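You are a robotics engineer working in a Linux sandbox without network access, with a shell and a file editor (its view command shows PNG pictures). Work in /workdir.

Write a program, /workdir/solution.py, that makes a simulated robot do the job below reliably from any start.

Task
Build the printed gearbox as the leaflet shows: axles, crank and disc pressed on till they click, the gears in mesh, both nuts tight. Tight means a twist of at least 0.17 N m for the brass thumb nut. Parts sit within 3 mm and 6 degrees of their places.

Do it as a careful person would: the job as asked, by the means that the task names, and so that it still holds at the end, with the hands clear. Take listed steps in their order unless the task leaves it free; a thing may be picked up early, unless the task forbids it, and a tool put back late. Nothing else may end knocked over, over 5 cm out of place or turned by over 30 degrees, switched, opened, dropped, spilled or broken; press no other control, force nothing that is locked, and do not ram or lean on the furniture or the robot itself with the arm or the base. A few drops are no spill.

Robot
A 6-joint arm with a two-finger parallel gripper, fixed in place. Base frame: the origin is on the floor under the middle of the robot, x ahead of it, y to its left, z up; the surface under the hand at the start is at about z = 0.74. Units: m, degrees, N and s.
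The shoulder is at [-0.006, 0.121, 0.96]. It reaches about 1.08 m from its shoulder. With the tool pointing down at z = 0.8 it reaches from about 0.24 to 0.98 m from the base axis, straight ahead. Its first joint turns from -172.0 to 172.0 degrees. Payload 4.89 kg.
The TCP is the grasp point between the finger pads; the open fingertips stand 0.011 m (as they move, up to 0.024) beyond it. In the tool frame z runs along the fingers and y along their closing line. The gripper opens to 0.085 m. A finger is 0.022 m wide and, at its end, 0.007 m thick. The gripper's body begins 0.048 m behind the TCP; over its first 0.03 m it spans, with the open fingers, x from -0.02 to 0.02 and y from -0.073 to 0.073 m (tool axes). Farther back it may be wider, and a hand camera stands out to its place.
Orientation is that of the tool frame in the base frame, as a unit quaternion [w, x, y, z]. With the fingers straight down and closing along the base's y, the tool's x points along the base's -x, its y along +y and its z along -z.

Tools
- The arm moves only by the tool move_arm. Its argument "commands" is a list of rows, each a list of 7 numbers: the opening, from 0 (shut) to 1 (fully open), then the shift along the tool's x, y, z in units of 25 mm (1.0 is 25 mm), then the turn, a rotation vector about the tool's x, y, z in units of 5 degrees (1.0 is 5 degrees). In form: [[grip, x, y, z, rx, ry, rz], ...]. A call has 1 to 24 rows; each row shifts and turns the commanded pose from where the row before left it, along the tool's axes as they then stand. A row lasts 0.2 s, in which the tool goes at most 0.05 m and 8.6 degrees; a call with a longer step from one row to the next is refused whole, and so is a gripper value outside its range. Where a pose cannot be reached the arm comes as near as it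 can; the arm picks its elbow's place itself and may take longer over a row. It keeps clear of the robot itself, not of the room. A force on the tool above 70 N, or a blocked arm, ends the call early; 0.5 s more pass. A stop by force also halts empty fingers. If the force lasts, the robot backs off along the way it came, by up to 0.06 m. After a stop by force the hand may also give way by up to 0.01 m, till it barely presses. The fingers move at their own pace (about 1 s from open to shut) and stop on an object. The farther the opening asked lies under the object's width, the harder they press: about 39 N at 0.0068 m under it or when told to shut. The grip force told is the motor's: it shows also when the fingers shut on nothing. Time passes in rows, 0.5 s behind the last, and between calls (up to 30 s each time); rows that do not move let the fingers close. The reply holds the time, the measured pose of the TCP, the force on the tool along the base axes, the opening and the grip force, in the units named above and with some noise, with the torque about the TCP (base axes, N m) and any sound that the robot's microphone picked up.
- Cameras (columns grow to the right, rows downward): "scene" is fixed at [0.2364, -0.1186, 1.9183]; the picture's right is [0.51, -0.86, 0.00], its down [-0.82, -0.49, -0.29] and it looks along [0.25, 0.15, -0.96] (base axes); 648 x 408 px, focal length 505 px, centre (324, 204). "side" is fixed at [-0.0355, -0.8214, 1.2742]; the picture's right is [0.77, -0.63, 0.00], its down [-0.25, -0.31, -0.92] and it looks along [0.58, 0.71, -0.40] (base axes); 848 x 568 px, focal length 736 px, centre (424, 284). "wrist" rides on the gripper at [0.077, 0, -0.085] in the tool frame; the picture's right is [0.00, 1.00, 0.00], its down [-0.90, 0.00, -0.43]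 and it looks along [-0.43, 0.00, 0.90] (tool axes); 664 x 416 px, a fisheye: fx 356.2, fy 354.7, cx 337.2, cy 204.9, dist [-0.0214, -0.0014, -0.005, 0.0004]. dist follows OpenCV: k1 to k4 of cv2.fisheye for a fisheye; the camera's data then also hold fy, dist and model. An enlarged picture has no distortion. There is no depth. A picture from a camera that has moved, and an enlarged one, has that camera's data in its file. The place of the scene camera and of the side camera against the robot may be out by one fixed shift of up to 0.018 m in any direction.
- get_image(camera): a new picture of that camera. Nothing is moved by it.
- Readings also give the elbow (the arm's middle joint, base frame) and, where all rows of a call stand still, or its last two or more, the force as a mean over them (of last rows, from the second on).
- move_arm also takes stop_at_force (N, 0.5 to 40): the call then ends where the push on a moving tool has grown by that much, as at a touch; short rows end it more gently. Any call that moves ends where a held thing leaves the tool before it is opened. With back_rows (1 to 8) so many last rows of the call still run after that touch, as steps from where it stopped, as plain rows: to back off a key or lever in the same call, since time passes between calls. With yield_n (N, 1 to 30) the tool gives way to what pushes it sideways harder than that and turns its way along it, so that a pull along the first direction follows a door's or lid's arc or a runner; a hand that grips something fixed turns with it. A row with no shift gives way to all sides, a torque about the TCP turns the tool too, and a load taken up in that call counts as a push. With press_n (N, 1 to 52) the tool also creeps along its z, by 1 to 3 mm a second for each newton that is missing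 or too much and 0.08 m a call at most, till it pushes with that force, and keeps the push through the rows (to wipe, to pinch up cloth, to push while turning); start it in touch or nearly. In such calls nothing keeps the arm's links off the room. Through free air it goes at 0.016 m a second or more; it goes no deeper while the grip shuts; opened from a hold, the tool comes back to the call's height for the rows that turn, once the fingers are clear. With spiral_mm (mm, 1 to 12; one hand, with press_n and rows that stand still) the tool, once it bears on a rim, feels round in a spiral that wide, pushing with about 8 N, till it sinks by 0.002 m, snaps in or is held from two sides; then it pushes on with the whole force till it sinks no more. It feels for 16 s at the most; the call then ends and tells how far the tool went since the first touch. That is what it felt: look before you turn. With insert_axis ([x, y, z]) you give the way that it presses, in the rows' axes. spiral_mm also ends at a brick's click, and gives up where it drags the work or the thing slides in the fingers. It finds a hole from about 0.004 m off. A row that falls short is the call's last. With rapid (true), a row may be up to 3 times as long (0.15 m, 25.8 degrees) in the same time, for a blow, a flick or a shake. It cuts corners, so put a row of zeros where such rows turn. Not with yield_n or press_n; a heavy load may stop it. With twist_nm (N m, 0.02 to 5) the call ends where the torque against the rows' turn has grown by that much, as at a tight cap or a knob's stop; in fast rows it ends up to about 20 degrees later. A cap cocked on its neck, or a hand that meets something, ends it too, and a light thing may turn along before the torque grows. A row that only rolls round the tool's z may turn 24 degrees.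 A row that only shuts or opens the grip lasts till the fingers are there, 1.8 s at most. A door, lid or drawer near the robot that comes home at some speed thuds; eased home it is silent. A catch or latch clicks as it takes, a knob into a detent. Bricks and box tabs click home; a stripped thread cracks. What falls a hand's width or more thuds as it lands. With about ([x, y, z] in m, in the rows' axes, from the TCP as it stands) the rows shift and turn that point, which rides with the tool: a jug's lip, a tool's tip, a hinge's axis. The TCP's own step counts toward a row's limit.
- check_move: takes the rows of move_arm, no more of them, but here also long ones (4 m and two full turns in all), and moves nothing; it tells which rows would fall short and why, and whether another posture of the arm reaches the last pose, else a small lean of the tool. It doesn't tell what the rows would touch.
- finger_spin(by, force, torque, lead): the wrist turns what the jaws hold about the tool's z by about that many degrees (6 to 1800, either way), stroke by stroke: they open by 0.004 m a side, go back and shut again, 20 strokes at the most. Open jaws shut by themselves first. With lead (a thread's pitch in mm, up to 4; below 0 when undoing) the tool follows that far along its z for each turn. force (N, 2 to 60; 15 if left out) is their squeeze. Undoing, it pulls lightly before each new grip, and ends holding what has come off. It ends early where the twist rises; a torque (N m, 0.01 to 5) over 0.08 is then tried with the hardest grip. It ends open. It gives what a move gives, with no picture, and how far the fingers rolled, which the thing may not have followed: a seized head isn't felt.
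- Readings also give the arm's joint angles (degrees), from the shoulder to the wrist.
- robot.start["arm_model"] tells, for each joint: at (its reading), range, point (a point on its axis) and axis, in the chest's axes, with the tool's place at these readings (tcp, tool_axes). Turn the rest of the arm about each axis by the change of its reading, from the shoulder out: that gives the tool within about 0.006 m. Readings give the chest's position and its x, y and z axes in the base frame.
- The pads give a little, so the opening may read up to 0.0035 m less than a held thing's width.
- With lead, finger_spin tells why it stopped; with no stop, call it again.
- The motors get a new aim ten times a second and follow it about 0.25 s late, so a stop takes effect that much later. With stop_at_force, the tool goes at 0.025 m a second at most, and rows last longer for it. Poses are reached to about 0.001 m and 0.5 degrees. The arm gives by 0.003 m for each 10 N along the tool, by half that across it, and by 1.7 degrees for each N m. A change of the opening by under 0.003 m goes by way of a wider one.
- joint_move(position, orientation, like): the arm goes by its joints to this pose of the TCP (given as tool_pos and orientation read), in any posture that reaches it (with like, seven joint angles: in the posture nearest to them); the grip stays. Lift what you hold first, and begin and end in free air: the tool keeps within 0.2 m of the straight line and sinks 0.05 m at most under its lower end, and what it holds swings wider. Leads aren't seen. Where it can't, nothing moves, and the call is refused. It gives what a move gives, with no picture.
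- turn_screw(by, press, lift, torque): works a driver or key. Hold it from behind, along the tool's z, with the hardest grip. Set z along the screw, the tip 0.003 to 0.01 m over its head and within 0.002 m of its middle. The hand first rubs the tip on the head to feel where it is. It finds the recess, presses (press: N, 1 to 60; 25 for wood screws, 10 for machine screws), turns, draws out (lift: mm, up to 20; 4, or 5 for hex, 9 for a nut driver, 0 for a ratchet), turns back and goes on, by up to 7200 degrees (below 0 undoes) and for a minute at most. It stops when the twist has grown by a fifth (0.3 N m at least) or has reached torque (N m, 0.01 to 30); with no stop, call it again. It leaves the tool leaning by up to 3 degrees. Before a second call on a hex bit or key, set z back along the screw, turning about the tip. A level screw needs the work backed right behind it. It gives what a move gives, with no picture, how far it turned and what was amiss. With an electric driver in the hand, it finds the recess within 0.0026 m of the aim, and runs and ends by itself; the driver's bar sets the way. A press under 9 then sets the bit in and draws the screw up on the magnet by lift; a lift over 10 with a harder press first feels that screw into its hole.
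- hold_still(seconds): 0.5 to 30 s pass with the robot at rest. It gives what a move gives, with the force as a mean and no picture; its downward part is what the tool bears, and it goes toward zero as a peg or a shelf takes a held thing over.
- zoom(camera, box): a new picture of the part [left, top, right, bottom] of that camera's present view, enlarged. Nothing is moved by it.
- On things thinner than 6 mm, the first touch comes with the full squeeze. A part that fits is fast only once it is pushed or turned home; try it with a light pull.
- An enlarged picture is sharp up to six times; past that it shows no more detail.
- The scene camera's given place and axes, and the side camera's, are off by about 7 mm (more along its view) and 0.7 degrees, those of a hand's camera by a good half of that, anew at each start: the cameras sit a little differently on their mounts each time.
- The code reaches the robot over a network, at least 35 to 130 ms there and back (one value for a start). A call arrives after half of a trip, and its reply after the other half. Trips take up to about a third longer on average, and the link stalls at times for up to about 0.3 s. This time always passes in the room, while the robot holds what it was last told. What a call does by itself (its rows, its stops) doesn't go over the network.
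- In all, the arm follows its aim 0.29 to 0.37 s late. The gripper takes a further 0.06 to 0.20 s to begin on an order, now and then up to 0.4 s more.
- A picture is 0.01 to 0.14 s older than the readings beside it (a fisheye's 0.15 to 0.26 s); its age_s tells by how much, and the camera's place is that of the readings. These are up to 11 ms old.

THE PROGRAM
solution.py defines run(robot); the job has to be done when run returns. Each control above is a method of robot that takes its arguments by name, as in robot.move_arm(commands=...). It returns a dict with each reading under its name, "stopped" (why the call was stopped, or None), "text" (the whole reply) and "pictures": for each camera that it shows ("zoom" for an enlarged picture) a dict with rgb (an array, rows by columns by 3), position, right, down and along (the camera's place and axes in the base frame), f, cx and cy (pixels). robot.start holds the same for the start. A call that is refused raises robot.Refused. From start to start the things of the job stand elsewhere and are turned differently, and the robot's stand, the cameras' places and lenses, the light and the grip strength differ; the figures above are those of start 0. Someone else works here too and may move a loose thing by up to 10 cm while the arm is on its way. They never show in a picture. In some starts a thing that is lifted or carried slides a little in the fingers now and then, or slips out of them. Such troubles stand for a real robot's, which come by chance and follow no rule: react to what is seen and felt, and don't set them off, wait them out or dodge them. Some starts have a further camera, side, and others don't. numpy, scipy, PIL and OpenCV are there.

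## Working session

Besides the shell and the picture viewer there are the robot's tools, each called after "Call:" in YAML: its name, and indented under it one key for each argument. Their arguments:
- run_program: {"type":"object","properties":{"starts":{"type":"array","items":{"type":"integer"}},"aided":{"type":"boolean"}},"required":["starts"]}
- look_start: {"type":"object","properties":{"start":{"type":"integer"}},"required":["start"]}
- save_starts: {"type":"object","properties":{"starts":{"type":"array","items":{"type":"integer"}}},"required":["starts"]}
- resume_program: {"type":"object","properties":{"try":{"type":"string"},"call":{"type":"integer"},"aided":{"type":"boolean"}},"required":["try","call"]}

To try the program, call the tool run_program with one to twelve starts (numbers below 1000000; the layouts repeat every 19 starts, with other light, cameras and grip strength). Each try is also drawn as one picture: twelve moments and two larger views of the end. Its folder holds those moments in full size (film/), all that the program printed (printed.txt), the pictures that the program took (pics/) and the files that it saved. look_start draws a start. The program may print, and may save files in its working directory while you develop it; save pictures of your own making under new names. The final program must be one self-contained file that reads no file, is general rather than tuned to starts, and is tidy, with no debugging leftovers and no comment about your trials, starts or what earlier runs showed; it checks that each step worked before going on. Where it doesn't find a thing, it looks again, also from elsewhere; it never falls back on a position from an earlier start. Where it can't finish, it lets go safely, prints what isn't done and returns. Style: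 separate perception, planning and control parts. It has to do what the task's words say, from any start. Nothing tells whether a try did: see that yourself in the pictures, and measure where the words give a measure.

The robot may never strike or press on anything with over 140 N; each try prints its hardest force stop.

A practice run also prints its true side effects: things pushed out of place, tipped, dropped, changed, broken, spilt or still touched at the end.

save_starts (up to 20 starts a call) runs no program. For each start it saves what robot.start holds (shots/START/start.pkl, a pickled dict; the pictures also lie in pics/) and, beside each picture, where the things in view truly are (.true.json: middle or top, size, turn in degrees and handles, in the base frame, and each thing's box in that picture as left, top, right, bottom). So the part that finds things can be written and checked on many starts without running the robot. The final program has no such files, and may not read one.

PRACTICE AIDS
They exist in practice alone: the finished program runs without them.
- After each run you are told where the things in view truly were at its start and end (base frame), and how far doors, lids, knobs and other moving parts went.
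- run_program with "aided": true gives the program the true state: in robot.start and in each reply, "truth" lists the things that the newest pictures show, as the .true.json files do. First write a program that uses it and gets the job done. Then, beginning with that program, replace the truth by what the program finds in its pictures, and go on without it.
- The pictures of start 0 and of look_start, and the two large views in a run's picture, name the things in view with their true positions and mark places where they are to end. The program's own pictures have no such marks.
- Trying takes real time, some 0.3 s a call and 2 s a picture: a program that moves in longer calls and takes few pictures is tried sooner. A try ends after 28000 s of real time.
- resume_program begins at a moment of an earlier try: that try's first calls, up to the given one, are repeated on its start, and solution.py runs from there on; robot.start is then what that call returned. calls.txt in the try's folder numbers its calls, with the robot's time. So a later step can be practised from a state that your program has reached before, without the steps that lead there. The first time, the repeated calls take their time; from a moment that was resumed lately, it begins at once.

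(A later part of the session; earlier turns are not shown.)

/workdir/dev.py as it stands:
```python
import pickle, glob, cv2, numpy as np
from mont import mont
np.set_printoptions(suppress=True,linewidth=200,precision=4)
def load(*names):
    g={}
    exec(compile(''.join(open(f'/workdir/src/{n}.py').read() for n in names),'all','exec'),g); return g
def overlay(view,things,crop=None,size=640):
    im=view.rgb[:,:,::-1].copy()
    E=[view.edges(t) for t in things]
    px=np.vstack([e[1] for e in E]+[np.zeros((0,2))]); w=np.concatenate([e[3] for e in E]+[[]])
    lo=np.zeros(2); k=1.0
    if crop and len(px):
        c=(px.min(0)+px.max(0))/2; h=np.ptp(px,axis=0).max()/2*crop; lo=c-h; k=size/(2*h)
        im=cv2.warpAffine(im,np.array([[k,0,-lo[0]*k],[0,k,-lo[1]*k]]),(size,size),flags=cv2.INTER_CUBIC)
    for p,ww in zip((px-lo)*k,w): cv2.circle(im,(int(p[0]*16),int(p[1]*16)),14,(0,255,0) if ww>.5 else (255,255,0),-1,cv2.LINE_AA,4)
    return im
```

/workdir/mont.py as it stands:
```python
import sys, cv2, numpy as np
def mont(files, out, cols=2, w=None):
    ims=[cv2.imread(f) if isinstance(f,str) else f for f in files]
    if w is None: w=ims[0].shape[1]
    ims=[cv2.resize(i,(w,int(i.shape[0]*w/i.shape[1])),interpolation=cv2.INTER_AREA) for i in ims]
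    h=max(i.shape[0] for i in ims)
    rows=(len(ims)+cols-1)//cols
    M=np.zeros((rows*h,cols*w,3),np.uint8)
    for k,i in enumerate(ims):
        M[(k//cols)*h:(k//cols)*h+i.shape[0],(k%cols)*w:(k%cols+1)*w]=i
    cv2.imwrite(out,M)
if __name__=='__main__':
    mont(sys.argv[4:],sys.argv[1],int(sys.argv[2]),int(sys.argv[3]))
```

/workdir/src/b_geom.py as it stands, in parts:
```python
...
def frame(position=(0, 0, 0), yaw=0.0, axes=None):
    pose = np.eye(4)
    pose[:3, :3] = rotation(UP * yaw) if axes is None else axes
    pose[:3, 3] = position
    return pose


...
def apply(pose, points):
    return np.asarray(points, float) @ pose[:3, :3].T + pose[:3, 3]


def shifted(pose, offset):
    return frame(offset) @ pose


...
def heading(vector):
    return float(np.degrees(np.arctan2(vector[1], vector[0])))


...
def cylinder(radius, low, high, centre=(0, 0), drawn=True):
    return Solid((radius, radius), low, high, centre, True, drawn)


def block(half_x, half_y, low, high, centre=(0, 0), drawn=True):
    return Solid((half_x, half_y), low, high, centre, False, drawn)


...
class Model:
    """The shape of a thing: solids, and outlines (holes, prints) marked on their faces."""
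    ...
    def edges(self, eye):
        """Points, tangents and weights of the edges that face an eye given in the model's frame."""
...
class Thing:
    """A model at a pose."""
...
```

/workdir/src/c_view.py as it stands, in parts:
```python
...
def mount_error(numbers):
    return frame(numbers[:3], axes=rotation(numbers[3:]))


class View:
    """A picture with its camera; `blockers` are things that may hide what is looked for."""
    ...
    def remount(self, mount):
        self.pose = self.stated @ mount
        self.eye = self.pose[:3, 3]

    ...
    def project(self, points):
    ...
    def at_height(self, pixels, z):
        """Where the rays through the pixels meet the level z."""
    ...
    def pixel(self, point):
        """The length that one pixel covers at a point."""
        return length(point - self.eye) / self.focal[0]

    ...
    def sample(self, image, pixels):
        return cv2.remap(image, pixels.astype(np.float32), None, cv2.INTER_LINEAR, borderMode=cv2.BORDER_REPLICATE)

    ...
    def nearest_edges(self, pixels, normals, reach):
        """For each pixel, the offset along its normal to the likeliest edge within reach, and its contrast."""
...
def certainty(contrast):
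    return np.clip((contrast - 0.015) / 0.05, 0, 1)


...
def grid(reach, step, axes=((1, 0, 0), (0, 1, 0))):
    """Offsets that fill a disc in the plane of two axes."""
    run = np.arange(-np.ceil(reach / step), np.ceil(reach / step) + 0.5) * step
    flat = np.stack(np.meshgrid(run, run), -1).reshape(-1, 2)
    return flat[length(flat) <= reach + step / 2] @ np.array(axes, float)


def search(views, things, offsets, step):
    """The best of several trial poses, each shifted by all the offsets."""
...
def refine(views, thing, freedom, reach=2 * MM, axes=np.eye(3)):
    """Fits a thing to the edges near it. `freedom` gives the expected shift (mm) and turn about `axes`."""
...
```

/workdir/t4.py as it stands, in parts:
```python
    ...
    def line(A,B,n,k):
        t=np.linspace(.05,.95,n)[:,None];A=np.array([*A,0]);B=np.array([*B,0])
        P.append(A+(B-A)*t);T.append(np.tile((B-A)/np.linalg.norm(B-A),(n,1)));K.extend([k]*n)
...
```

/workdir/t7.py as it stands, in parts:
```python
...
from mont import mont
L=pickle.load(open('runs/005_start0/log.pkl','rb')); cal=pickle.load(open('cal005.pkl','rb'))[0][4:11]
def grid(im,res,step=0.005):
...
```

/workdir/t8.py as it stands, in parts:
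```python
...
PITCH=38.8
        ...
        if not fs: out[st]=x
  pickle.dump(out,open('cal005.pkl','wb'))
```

```bash
cd /workdir && cat > t9.py <<'EOF'
from dev import *
from t8 import *
import sys
L=pickle.load(open('runs/005_start0/log.pkl','rb')); cal=mount_error(pickle.load(open('cal005.pkl','rb'))[0][4:10])
def score(V,t,s=0.3*MM):
    a=b=0
    for v in V:
        P,px,n,w=v.edges(t);k=v.pixel(t.middle);o,c=v.nearest_edges(px,n,max(2,3*s/k))
        a+=(w*certainty(c)*np.exp(-(o*k/s)**2)).sum();b+=w.sum()
    return a/b
def tube(r,h,b): return Model('','',[cylinder(r,0,h)],[(cylinder(b,0,0),h,1),(cylinder(b,0,0),0,-1)])
def double(h,b): return Model('','',[Cog(26,0,h/2),Cog(12,h/2,h)],[(cylinder(b,0,0),h,1)],180)
def tall(n,h0,r,h,b): return Model('','',[Cog(n,0,h0),cylinder(r,h0,h)],[(cylinder(b,0,0),h,1)],360/n)
def disc(r,h0,h,r0,r1,w):
    return Model('','',[cylinder(12.5,0,h0),cylinder(r,h0,h)],[(block((r1-r0)/2,w,0,0,(s*(r0+r1)/2,0)),h,1) for s in(1,-1)],60)
def crank(r,h0,h1,w,x0,x1,hx,hr,h2): return Model('','',[cylinder(r,0,h0),block((x1-x0)/2,w,h0,h1,((x0+x1)/2,0)),cylinder(hr,h1,h2,(hx,0))],[],360)
def bar(hl,hw,s,r0,r1,r2): return Model('','',[block(hl,hw,0,8)],[(cylinder(r,0,0,(k*x,0)),8,1) for x,r in((s,r0),(58.2,r1),(19.4,r2)) for k in(1,-1)],180)
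def axle(r,c,rt): return Model('','',[cylinder(r,17,70-c),cylinder(rt,70-c,70)],[])
Z=0.7413
jobs=[('blue',(13,15),double,[18,4.4],(.674,-.499,Z),120),('red',(22,24),lambda *a:tall(26,*a),[8,8.75,39,4.4],(.587,-.27,Z+.006),-106),
('pinion',(31,33),lambda *a:tall(12,*a),[17,8.75,66,4.4],(.689,.014,Z),88),('med',(34,36),tube,[8.75,18,4.4],(.425,.09,Z),0),('long',(37,39),tube,[8.75,27,4.4],(.703,.104,Z),0),
('short',(40,42),tube,[8.75,9,4.4],(.526,.104,Z),0),('pillar',(58,60),tube,[8.75,46,3.4],(.654,.487,Z),0),('nut',(46,48),tube,[12,10,3.1],(.79,.24,Z),0),('nut',(55,57),tube,[12,10,3.1],(.486,.475,Z),0),
('disc',(25,27),disc,[25,15,22,5,21,2.5],(.422,-.197,Z),0),('crank',(16,18),crank,[12.5,15,21,7.5,-25,37,28,6.5,41],(.315,-.274,Z),-97),
('bar',(19,21),bar,[116,15,104,3.5,9.5,4.6],(.695,-.274,Z+.018),-88),('axle',(52,54),axle,[4,1.2,2.8],(.666,.395,Z+.006),0)]
ims=[]
for name,idx,mk,p,pos,yaw in jobs:
    V=[View(L[i],cal) for i in idx]; p=np.array(p,float); m=mk(*p)
    ys=[yaw] if not m.period else (np.arange(0,60,3) if name=='disc' else yaw+np.arange(-4,5,1))
    t=search(V,[Thing(m,frame(pos,y)) for y in ys],grid(0.02 if name in('nut','disc','crank') else .004,0.001),0.001)
    fr=[3,3,0.01,0,0,3 if m.period else 0]
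    t=refine(V,t,fr)
    for st,s in ((1,.8),(1,.6),(.5,.4),(.25,.3),(.1,.3)):
        best=score(V,t,s*MM)
        for i in range(len(p)):
            for d in (st,-st):
                while True:
                    q=p.copy();q[i]+=d;u=Thing(mk(*q),t.pose)
                    if st>=.25: u=refine(V,u,fr,1*MM)
                    sc=score(V,u,s*MM)
                    if sc>best+1e-4: best,p,t=sc,q,u
                    else: break
        t=refine(V,t,fr,1*MM)
    f=refine(V,t,[3,3,3,0,0,fr[5]],1*MM)
    print(name,p.round(2),t.position,round(heading(t.pose[:,0]),1),round(best,2),round(t.match,2),'free dz',round((f.position-t.position)[2]*1000,2))
    ims.append(overlay(V[1],[t],1.15,380))
mont(ims,'v/c.png',5)
EOF
time python3 t9.py
```

```text
blue [15.1   4.25] [ 0.6737 -0.4986  0.7413] 121.0 0.46 0.57 free dz 0.11
red [ 5.75  8.75 36.5   4.3 ] [ 0.5862 -0.2697  0.7473] -99.7 0.66 0.84 free dz -0.56
pinion [15.35  8.85 63.1   4.3 ] [0.6884 0.0138 0.7413] 87.9 0.6 0.79 free dz -0.65
med [ 9.   15.95  5.05] [0.425  0.0901 0.7413] 0.0 0.7 0.89 free dz -0.22
long [ 9.   24.5   4.25] [0.7021 0.1047 0.7413] 0.0 0.71 0.92 free dz -0.21
short [9.   6.25 4.25] [0.5252 0.1044 0.7413] 0.0 0.86 0.95 free dz 0.07
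pillar [ 9.  43.5  3.4] [0.6536 0.4873 0.7413] 0.0 0.75 0.92 free dz -0.19
nut [12.5   9.35  3.35] [0.7925 0.2393 0.7413] 0.0 0.65 0.72 free dz 0.01
nut [12.35  8.85  3.25] [0.4904 0.4729 0.7413] 0.0 0.53 0.65 free dz -0.42
disc [25.9  14.2  22.    6.35 23.35  2.5 ] [ 0.4194 -0.1949  0.7413] 56.8 0.82 0.9 free dz 0.01
crank [ 11.    12.35  18.35   7.75 -29.    38.85  28.     6.    36.25] [ 0.318  -0.2761  0.7413] -96.9 0.61 0.79 free dz -0.01
bar [115.4   14.75 103.5    3.5    9.75   4.35] [ 0.6941 -0.2742  0.7593] -87.8 0.43 0.77 free dz -1.48
axle [3.75 1.45 2.65] [0.6648 0.3943 0.7473] 0.0 0.5 0.74 free dz -1.25
real	0m26.037s
user	0m25.721s
sys	0m0.572s
```

View /workdir/v/c.png

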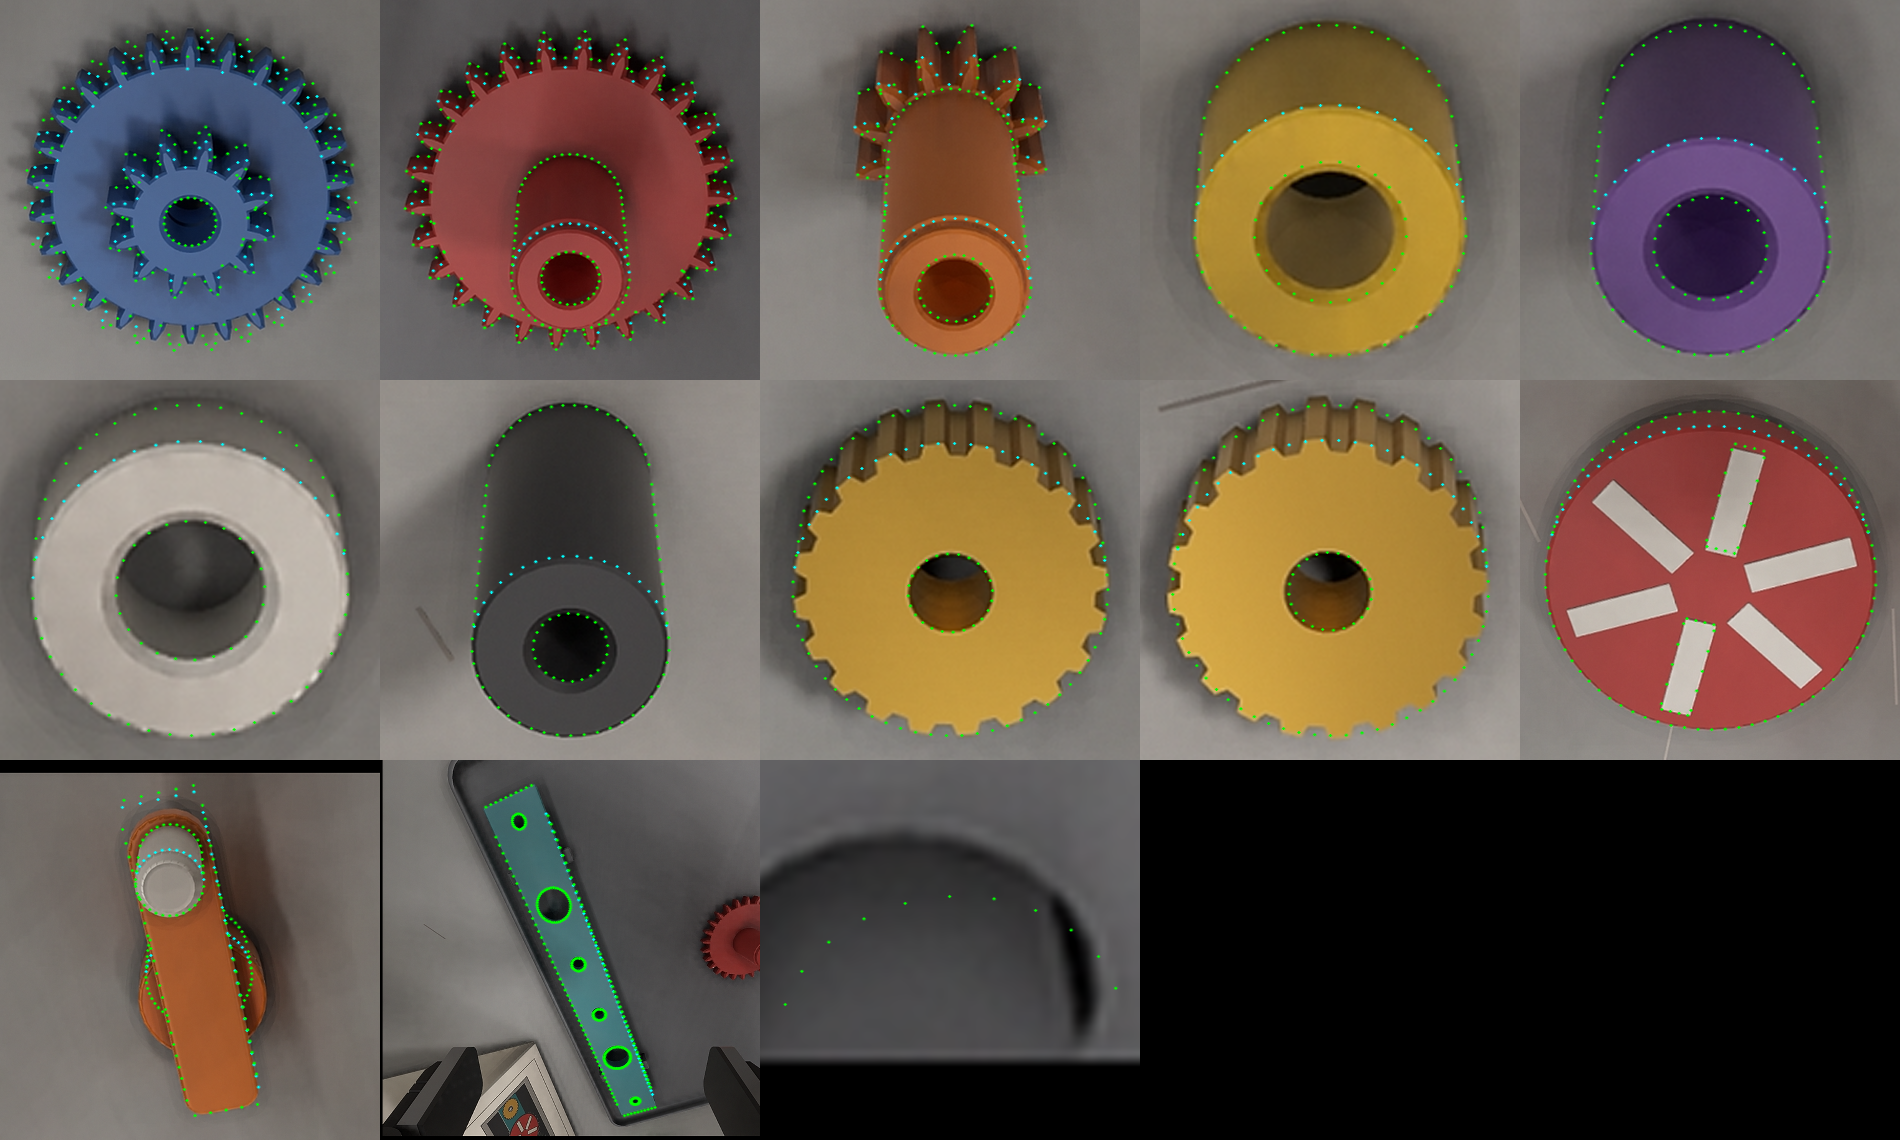

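```bash
cd /workdir && cat > t10.py <<'EOF'
from dev import *
from t8 import *
import json
L=pickle.load(open('runs/005_start0/log.pkl','rb')); cal=mount_error(pickle.load(open('cal005.pkl','rb'))[0][4:10])
def ortho(v,c,hx,hy,res):
    X,Y=np.meshgrid(np.arange(hy,-hy,-res),np.arange(hx,-hx,-res))
    im=v.sample(v.rgb,v.project(np.stack([c[0]+Y,c[1]+X,np.full_like(X,c[2])],-1)))[:,:,::-1].copy()
    for k in range(-30,31):
        u=int(round((hy+k*.01)/res)); w=int(round((hx+k*.01)/res)); col=(0,255,255) if k else (0,0,255); l=14 if k%5==0 else 6
        cv2.line(im,(u,0),(u,l),col);cv2.line(im,(0,w),(l,w),col)
    return im
a=ortho(View(L[52],cal),(0.6,0.3,.7512),.15,.2,.0005)
b=ortho(View(L[19],cal),(0.6,-0.27,.7512),.15,.2,.0005)
def J(n):
    p=json.load(open(f'runs/002_start0/pics/{n}.json')); p['rgb']=cv2.imread(f'runs/002_start0/pics/{n}.png')[:,:,::-1].copy(); return p
c=J('010_zoom')['rgb'][300:520,230:480,::-1]
mont([a,b],'v/c.png',2)
EOF
python3 t10.py
```

```text
(no output)
```

View /workdir/v/c.png

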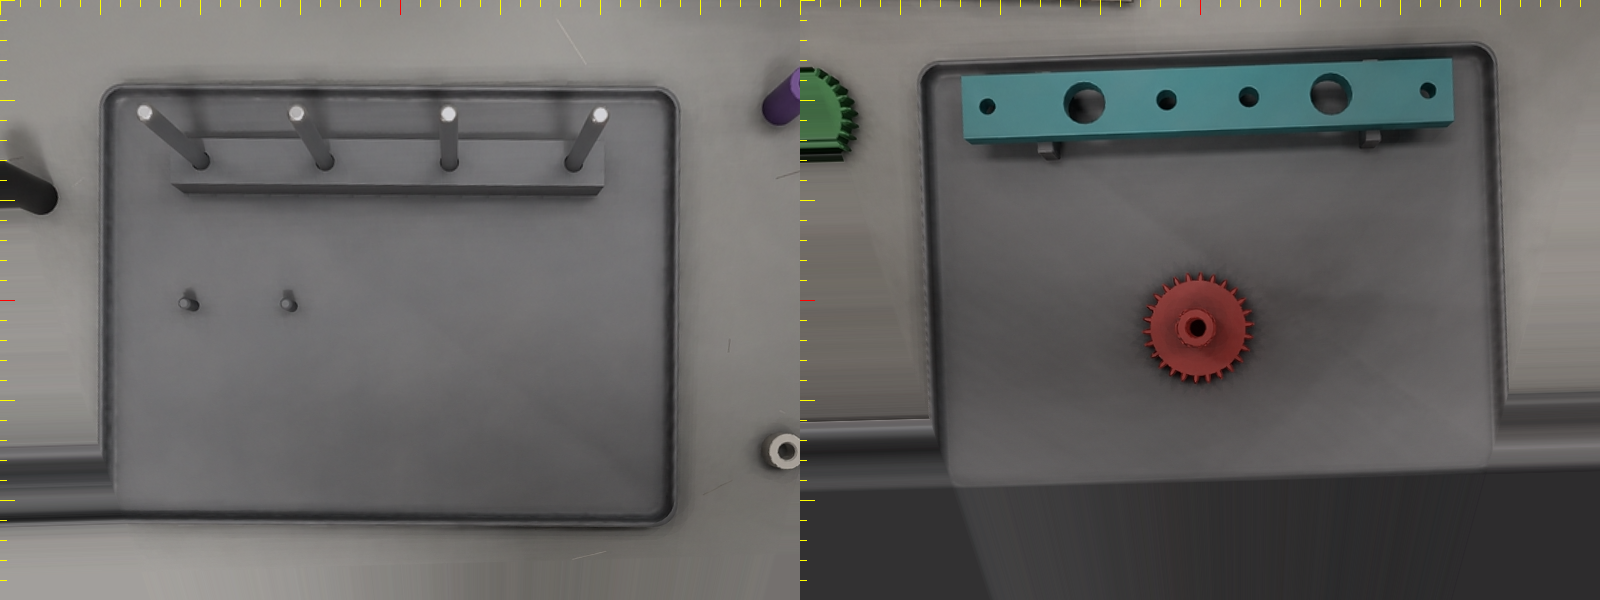

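```bash
cd /workdir && cat > t10.py <<'EOF'
from dev import *
from t8 import *
import json
src=open('t9.py').read()
exec(src[:src.index("Z=0.7413")])
def J(n):
    p=json.load(open(f'runs/002_start0/pics/{n}.json')); p['rgb']=cv2.imread(f'runs/002_start0/pics/{n}.png')[:,:,::-1].copy(); return p
v=View(J('001_zoom')); uv=np.array([(126,357),(508,549),(698,118),(270,22)])
def cor(x):
    T=frame((x[0],x[1],.74),x[2]);a=np.radians(x[5])
    return apply(T,[[h*np.sin(a),y,h*np.cos(a)] for h,y in((0,x[3]/2),(0,-x[3]/2),(x[4],-x[3]/2),(x[4],x[3]/2))])
s=least_squares(lambda x:(v.project(cor(x))-uv).ravel(),[.77,0,0,.4,.3,30]);print('leaflet',s.x,s.fun)
print('stand',v.at_height([[690,475],[508,549]],.74))
Z=0.7392
def side(n,t):
    v=View(J(n)); u=search([v],[t],grid(.04,.001),.001); u=refine([v],u,[5,5,0,0,0,0])
    v.stated=shifted(v.stated,t.position-u.position); v.remount(np.eye(4)); print('side',t.position-u.position,u.match); return v
def crank(r,h0,h1,w,x0,hx,hr,h2,h3): return Model('','',[cylinder(r,0,h0),block((hx-x0)/2,w,h3,h1,((x0+hx)/2,0)),cylinder(w,h3,h1,(hx,0)),cylinder(hr,h1,h2,(hx,0))],[],360)
def disc(r,h0,h,r0,r1,w,rh):
    return Model('','',[cylinder(rh,0,h0),cylinder(r,h0,h)],[(block((r1-r0)/2,w,0,0,(s*(r0+r1)/2,0)),h,1) for s in(1,-1)],60)
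def tray(hx,hy,h,t,rx,rl,rw,rh): return Model('','',[block(hx,hy,0,h),block(rw,rl,h,rh,(rx,0))],[(block(hx-t,hy-t,0,0),h,1)],360)
def tray2(hx,hy,h,t,rx,rl,ry,rw): return Model('','',[block(hx,hy,0,h)]+[block(rl,rw,h,18,(rx,k*ry)) for k in(1,-1)],[(block(hx-t,hy-t,0,0),h,1)],360)
def base(hx,hy,h,s,r,top): return Model('','',[block(hx,hy,0,h),block(116,33,h,22)]+[cylinder(r,22,top,(k*s,0)) for k in(1,-1)],[(cylinder(4.2,0,0,((k-1.5)*PITCH,0)),22,1) for k in range(4)]+[(block(30,5.5,0,0,(-75,-26)),22,1)],360)
jobs=[('blue',(13,15),double,[18,4.3],(.674,-.499,Z),1),('red',(22,24),lambda *a:tall(26,*a),[8,8.9,39,4.3],(.587,-.27,Z+.006),-100),
('pinion',(31,33),lambda *a:tall(12,*a),[17,8.9,66,4.3],(.689,.014,Z),88),('nut',(46,48),tube,[12.3,11,3.3],(.7925,.24,Z),0),
('disc',(25,27),disc,[26,17,24,6.3,23.3,2.5,12.5],(.4194,-.195,Z),57),('crank',(16,18),crank,[12.8,17,23,7.8,-23,34,6,42,17],(.314,-.271,Z),-97),
('bar',(19,21),bar,[116,15,104,3.5,9.75,4.4],(.695,-.274,Z+.018),-88),('axle',(52,54),axle,[4,1.2,2.8],(.666,.275,Z+.006),0),
('tray',(52,53,54,47,56,57),tray,[109,144,12,6,68,105,11,22],(.597,.305,Z),0),('tray2',(19,20,21,23,26,29),tray2,[109,144,12,6,92,20,80,4],(.612,-.276,Z),2),
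('base',range(6),base,[120,40,6,104,3,90],(.4021,-.0258,Z),20.7)]
ims=[];sv=None
for name,idx,mk,p,pos,yaw in jobs:
    V=[View(L[i],cal) for i in idx]; p=np.array(p,float); m=mk(*p)
    if name=='crank': V.append(sv)
    ys=[yaw] if not m.period else yaw+np.arange(-2,2.5,1)
    t=search(V,[Thing(m,frame(pos,y)) for y in ys],grid(.012 if name[:4] in('cran','tray') else .004,0.001),0.001)
    fr=[3,3,0.01,0,0,3 if m.period else 0]
    t=refine(V,t,fr)
    if name=='disc': sv=side('010_zoom',t); V.append(sv)
    for st,s in ((1,.8),(1,.6),(.5,.4),(.25,.3)):
        best=score(V,t,s*MM)
        for i in range(len(p)):
            for d in (st,-st):
                while True:
                    q=p.copy();q[i]+=d;u=Thing(mk(*q),t.pose)
                    if len(V)<4: u=refine(V,u,fr,1*MM)
                    sc=score(V,u,s*MM)
                    if sc>best+1e-4: best,p,t=sc,q,u
                    else: break
        t=refine(V,t,fr,1*MM)
    f=refine(V,t,[3,3,3,0,0,fr[5]],1*MM)
    print(name,p.round(2),t.position,round(heading(t.pose[:,0]),1),round(best,2),round(t.match,2),'free dz',round((f.position-t.position)[2]*1000,2))
    if name in('blue','crank','axle','disc'): ims.append(overlay(V[-1],[t],1.15,480))
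    if name in('crank','tray','tray2','base'): ims.append(overlay(V[1 if name in('crank','base') else 0],[t],1.15,480))
mont(ims,'v/c.png',4)
EOF
time python3 t10.py
```

```text
leaflet [ 0.7687 -0.0267 -1.5322  0.4104  0.3022 29.6826] [ 0.1064  1.2725 -0.2298 -1.0755  0.2928  1.656  -0.1907 -2.0202]
stand [[ 0.9482 -0.2457  0.74  ]
 [ 0.7621 -0.2329  0.74  ]]
blue [15.    5.05] [ 0.6737 -0.4987  0.7392] 2.3 0.51 0.63 free dz 0.28
red [ 7.5   8.9  38.25  4.3 ] [ 0.5864 -0.2695  0.7452] -99.6 0.66 0.81 free dz 0.29
pinion [17.   8.9 64.   3.8] [0.6885 0.014  0.7392] 88.5 0.63 0.83 free dz 0.12
nut [12.3 11.5  3.3] [0.7925 0.2393 0.7392] 0.0 0.66 0.7 free dz 0.17
side [-0.006  -0.0026  0.    ] 0.628516609721779
disc [26.   16.25 24.    6.3  23.3   2.5  12.5 ] [ 0.4194 -0.1948  0.7392] 56.9 0.75 0.86 free dz -0.05
crank [ 12.05  16.25  23.     7.8  -22.    34.25   6.    40.25  17.75] [ 0.3176 -0.2697  0.7392] -96.9 0.5 0.68 free dz 0.25
bar [116.    14.75 104.25   3.75   9.75   4.65] [ 0.6947 -0.2739  0.7572] -87.9 0.79 0.98 free dz 0.04
axle [4.  1.7 2.8] [0.6655 0.2755 0.7452] 0.0 0.55 0.72 free dz -0.54
tray [110.   143.75  10.25   5.    68.   105.    11.    21.5 ] [0.5977 0.3059 0.7392] -0.3 0.38 0.71 free dz -0.21
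tray2 [109.25 144.    12.     5.5   89.    20.    81.     4.  ] [ 0.6131 -0.2781  0.7392] 2.1 0.25 0.54 free dz 0.06
base [118.5   39.     8.5  104.25   3.    89.  ] [ 0.402  -0.0258  0.7392] 20.6 0.6 0.92 free dz 0.02
real	0m28.108s
user	0m26.798s
sys	0m1.645s
```

View /workdir/v/c.png

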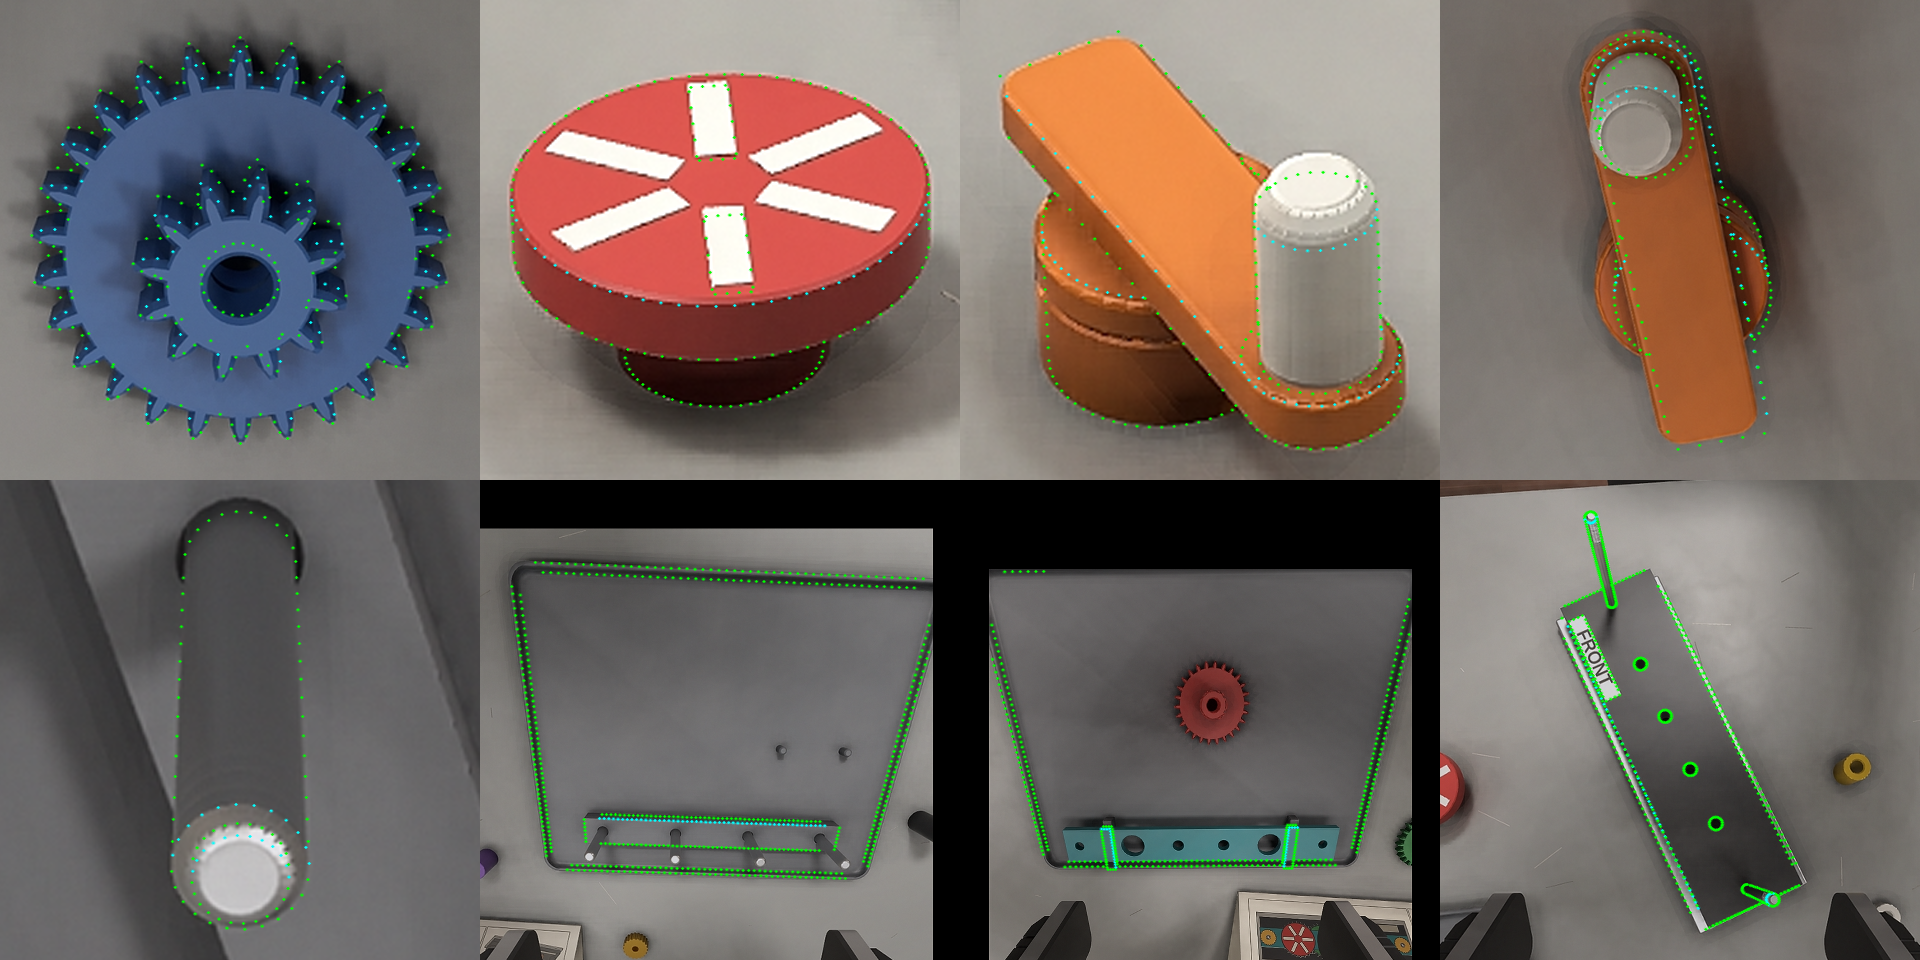

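```bash
cd /workdir && ls -la && ls src runs v | head -100
```

```text
total 112
drwxr-xr-x  8 agent agent 4096 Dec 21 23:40 .
drwxr-xr-x 22 root  root  4096 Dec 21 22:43 ..
-rw-r--r--  1 agent agent  482 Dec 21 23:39 cal005.pkl
-rw-r--r--  1 agent agent  858 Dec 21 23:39 dev.py
-rw-r--r--  1 agent agent  625 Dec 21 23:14 e1.py
-rw-r--r--  1 agent agent 2006 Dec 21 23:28 e2.py
-rw-r--r--  1 agent agent 2483 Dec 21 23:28 lib0.py
-rw-r--r--  1 agent agent  600 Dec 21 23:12 mont.py
drwxr-xr-x  2 agent agent 4096 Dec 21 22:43 pics
drwxr-xr-x 10 agent agent 4096 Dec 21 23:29 runs
drwxr-xr-x 21 agent agent 4096 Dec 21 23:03 shots
-rw-r--r--  1 agent agent 4489 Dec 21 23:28 solution.py
drwxr-xr-x  2 agent agent 4096 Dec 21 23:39 src
drwxr-xr-x  3 agent agent 4096 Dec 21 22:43 start0
-rw-r--r--  1 agent agent  484 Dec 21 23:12 t1.py
-rw-r--r--  1 agent agent 3811 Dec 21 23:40 t10.py
-rw-r--r--  1 agent agent  474 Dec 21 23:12 t2.py
-rw-r--r--  1 agent agent  330 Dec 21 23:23 t3.py
-rw-r--r--  1 agent agent 3021 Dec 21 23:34 t4.py
-rw-r--r--  1 agent agent  418 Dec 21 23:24 t5.py
-rw-r--r--  1 agent agent  201 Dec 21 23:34 t6.py
-rw-r--r--  1 agent agent  763 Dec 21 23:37 t7.py
-rw-r--r--  1 agent agent 1802 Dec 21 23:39 t8.py
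-rw-r--r--  1 agent agent 3103 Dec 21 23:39 t9.py
drwxr-xr-x  2 agent agent 4096 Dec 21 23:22 v
-rw-r--r--  1 agent agent 2202 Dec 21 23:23 vis0.py
runs:
002_start0
003_start0
004_start0
004_start1
004_start4
005_start0
005_start1
005_start4

src:
a_head.py
b_geom.py
c_view.py

v:
a.png
b.png
c.png
```

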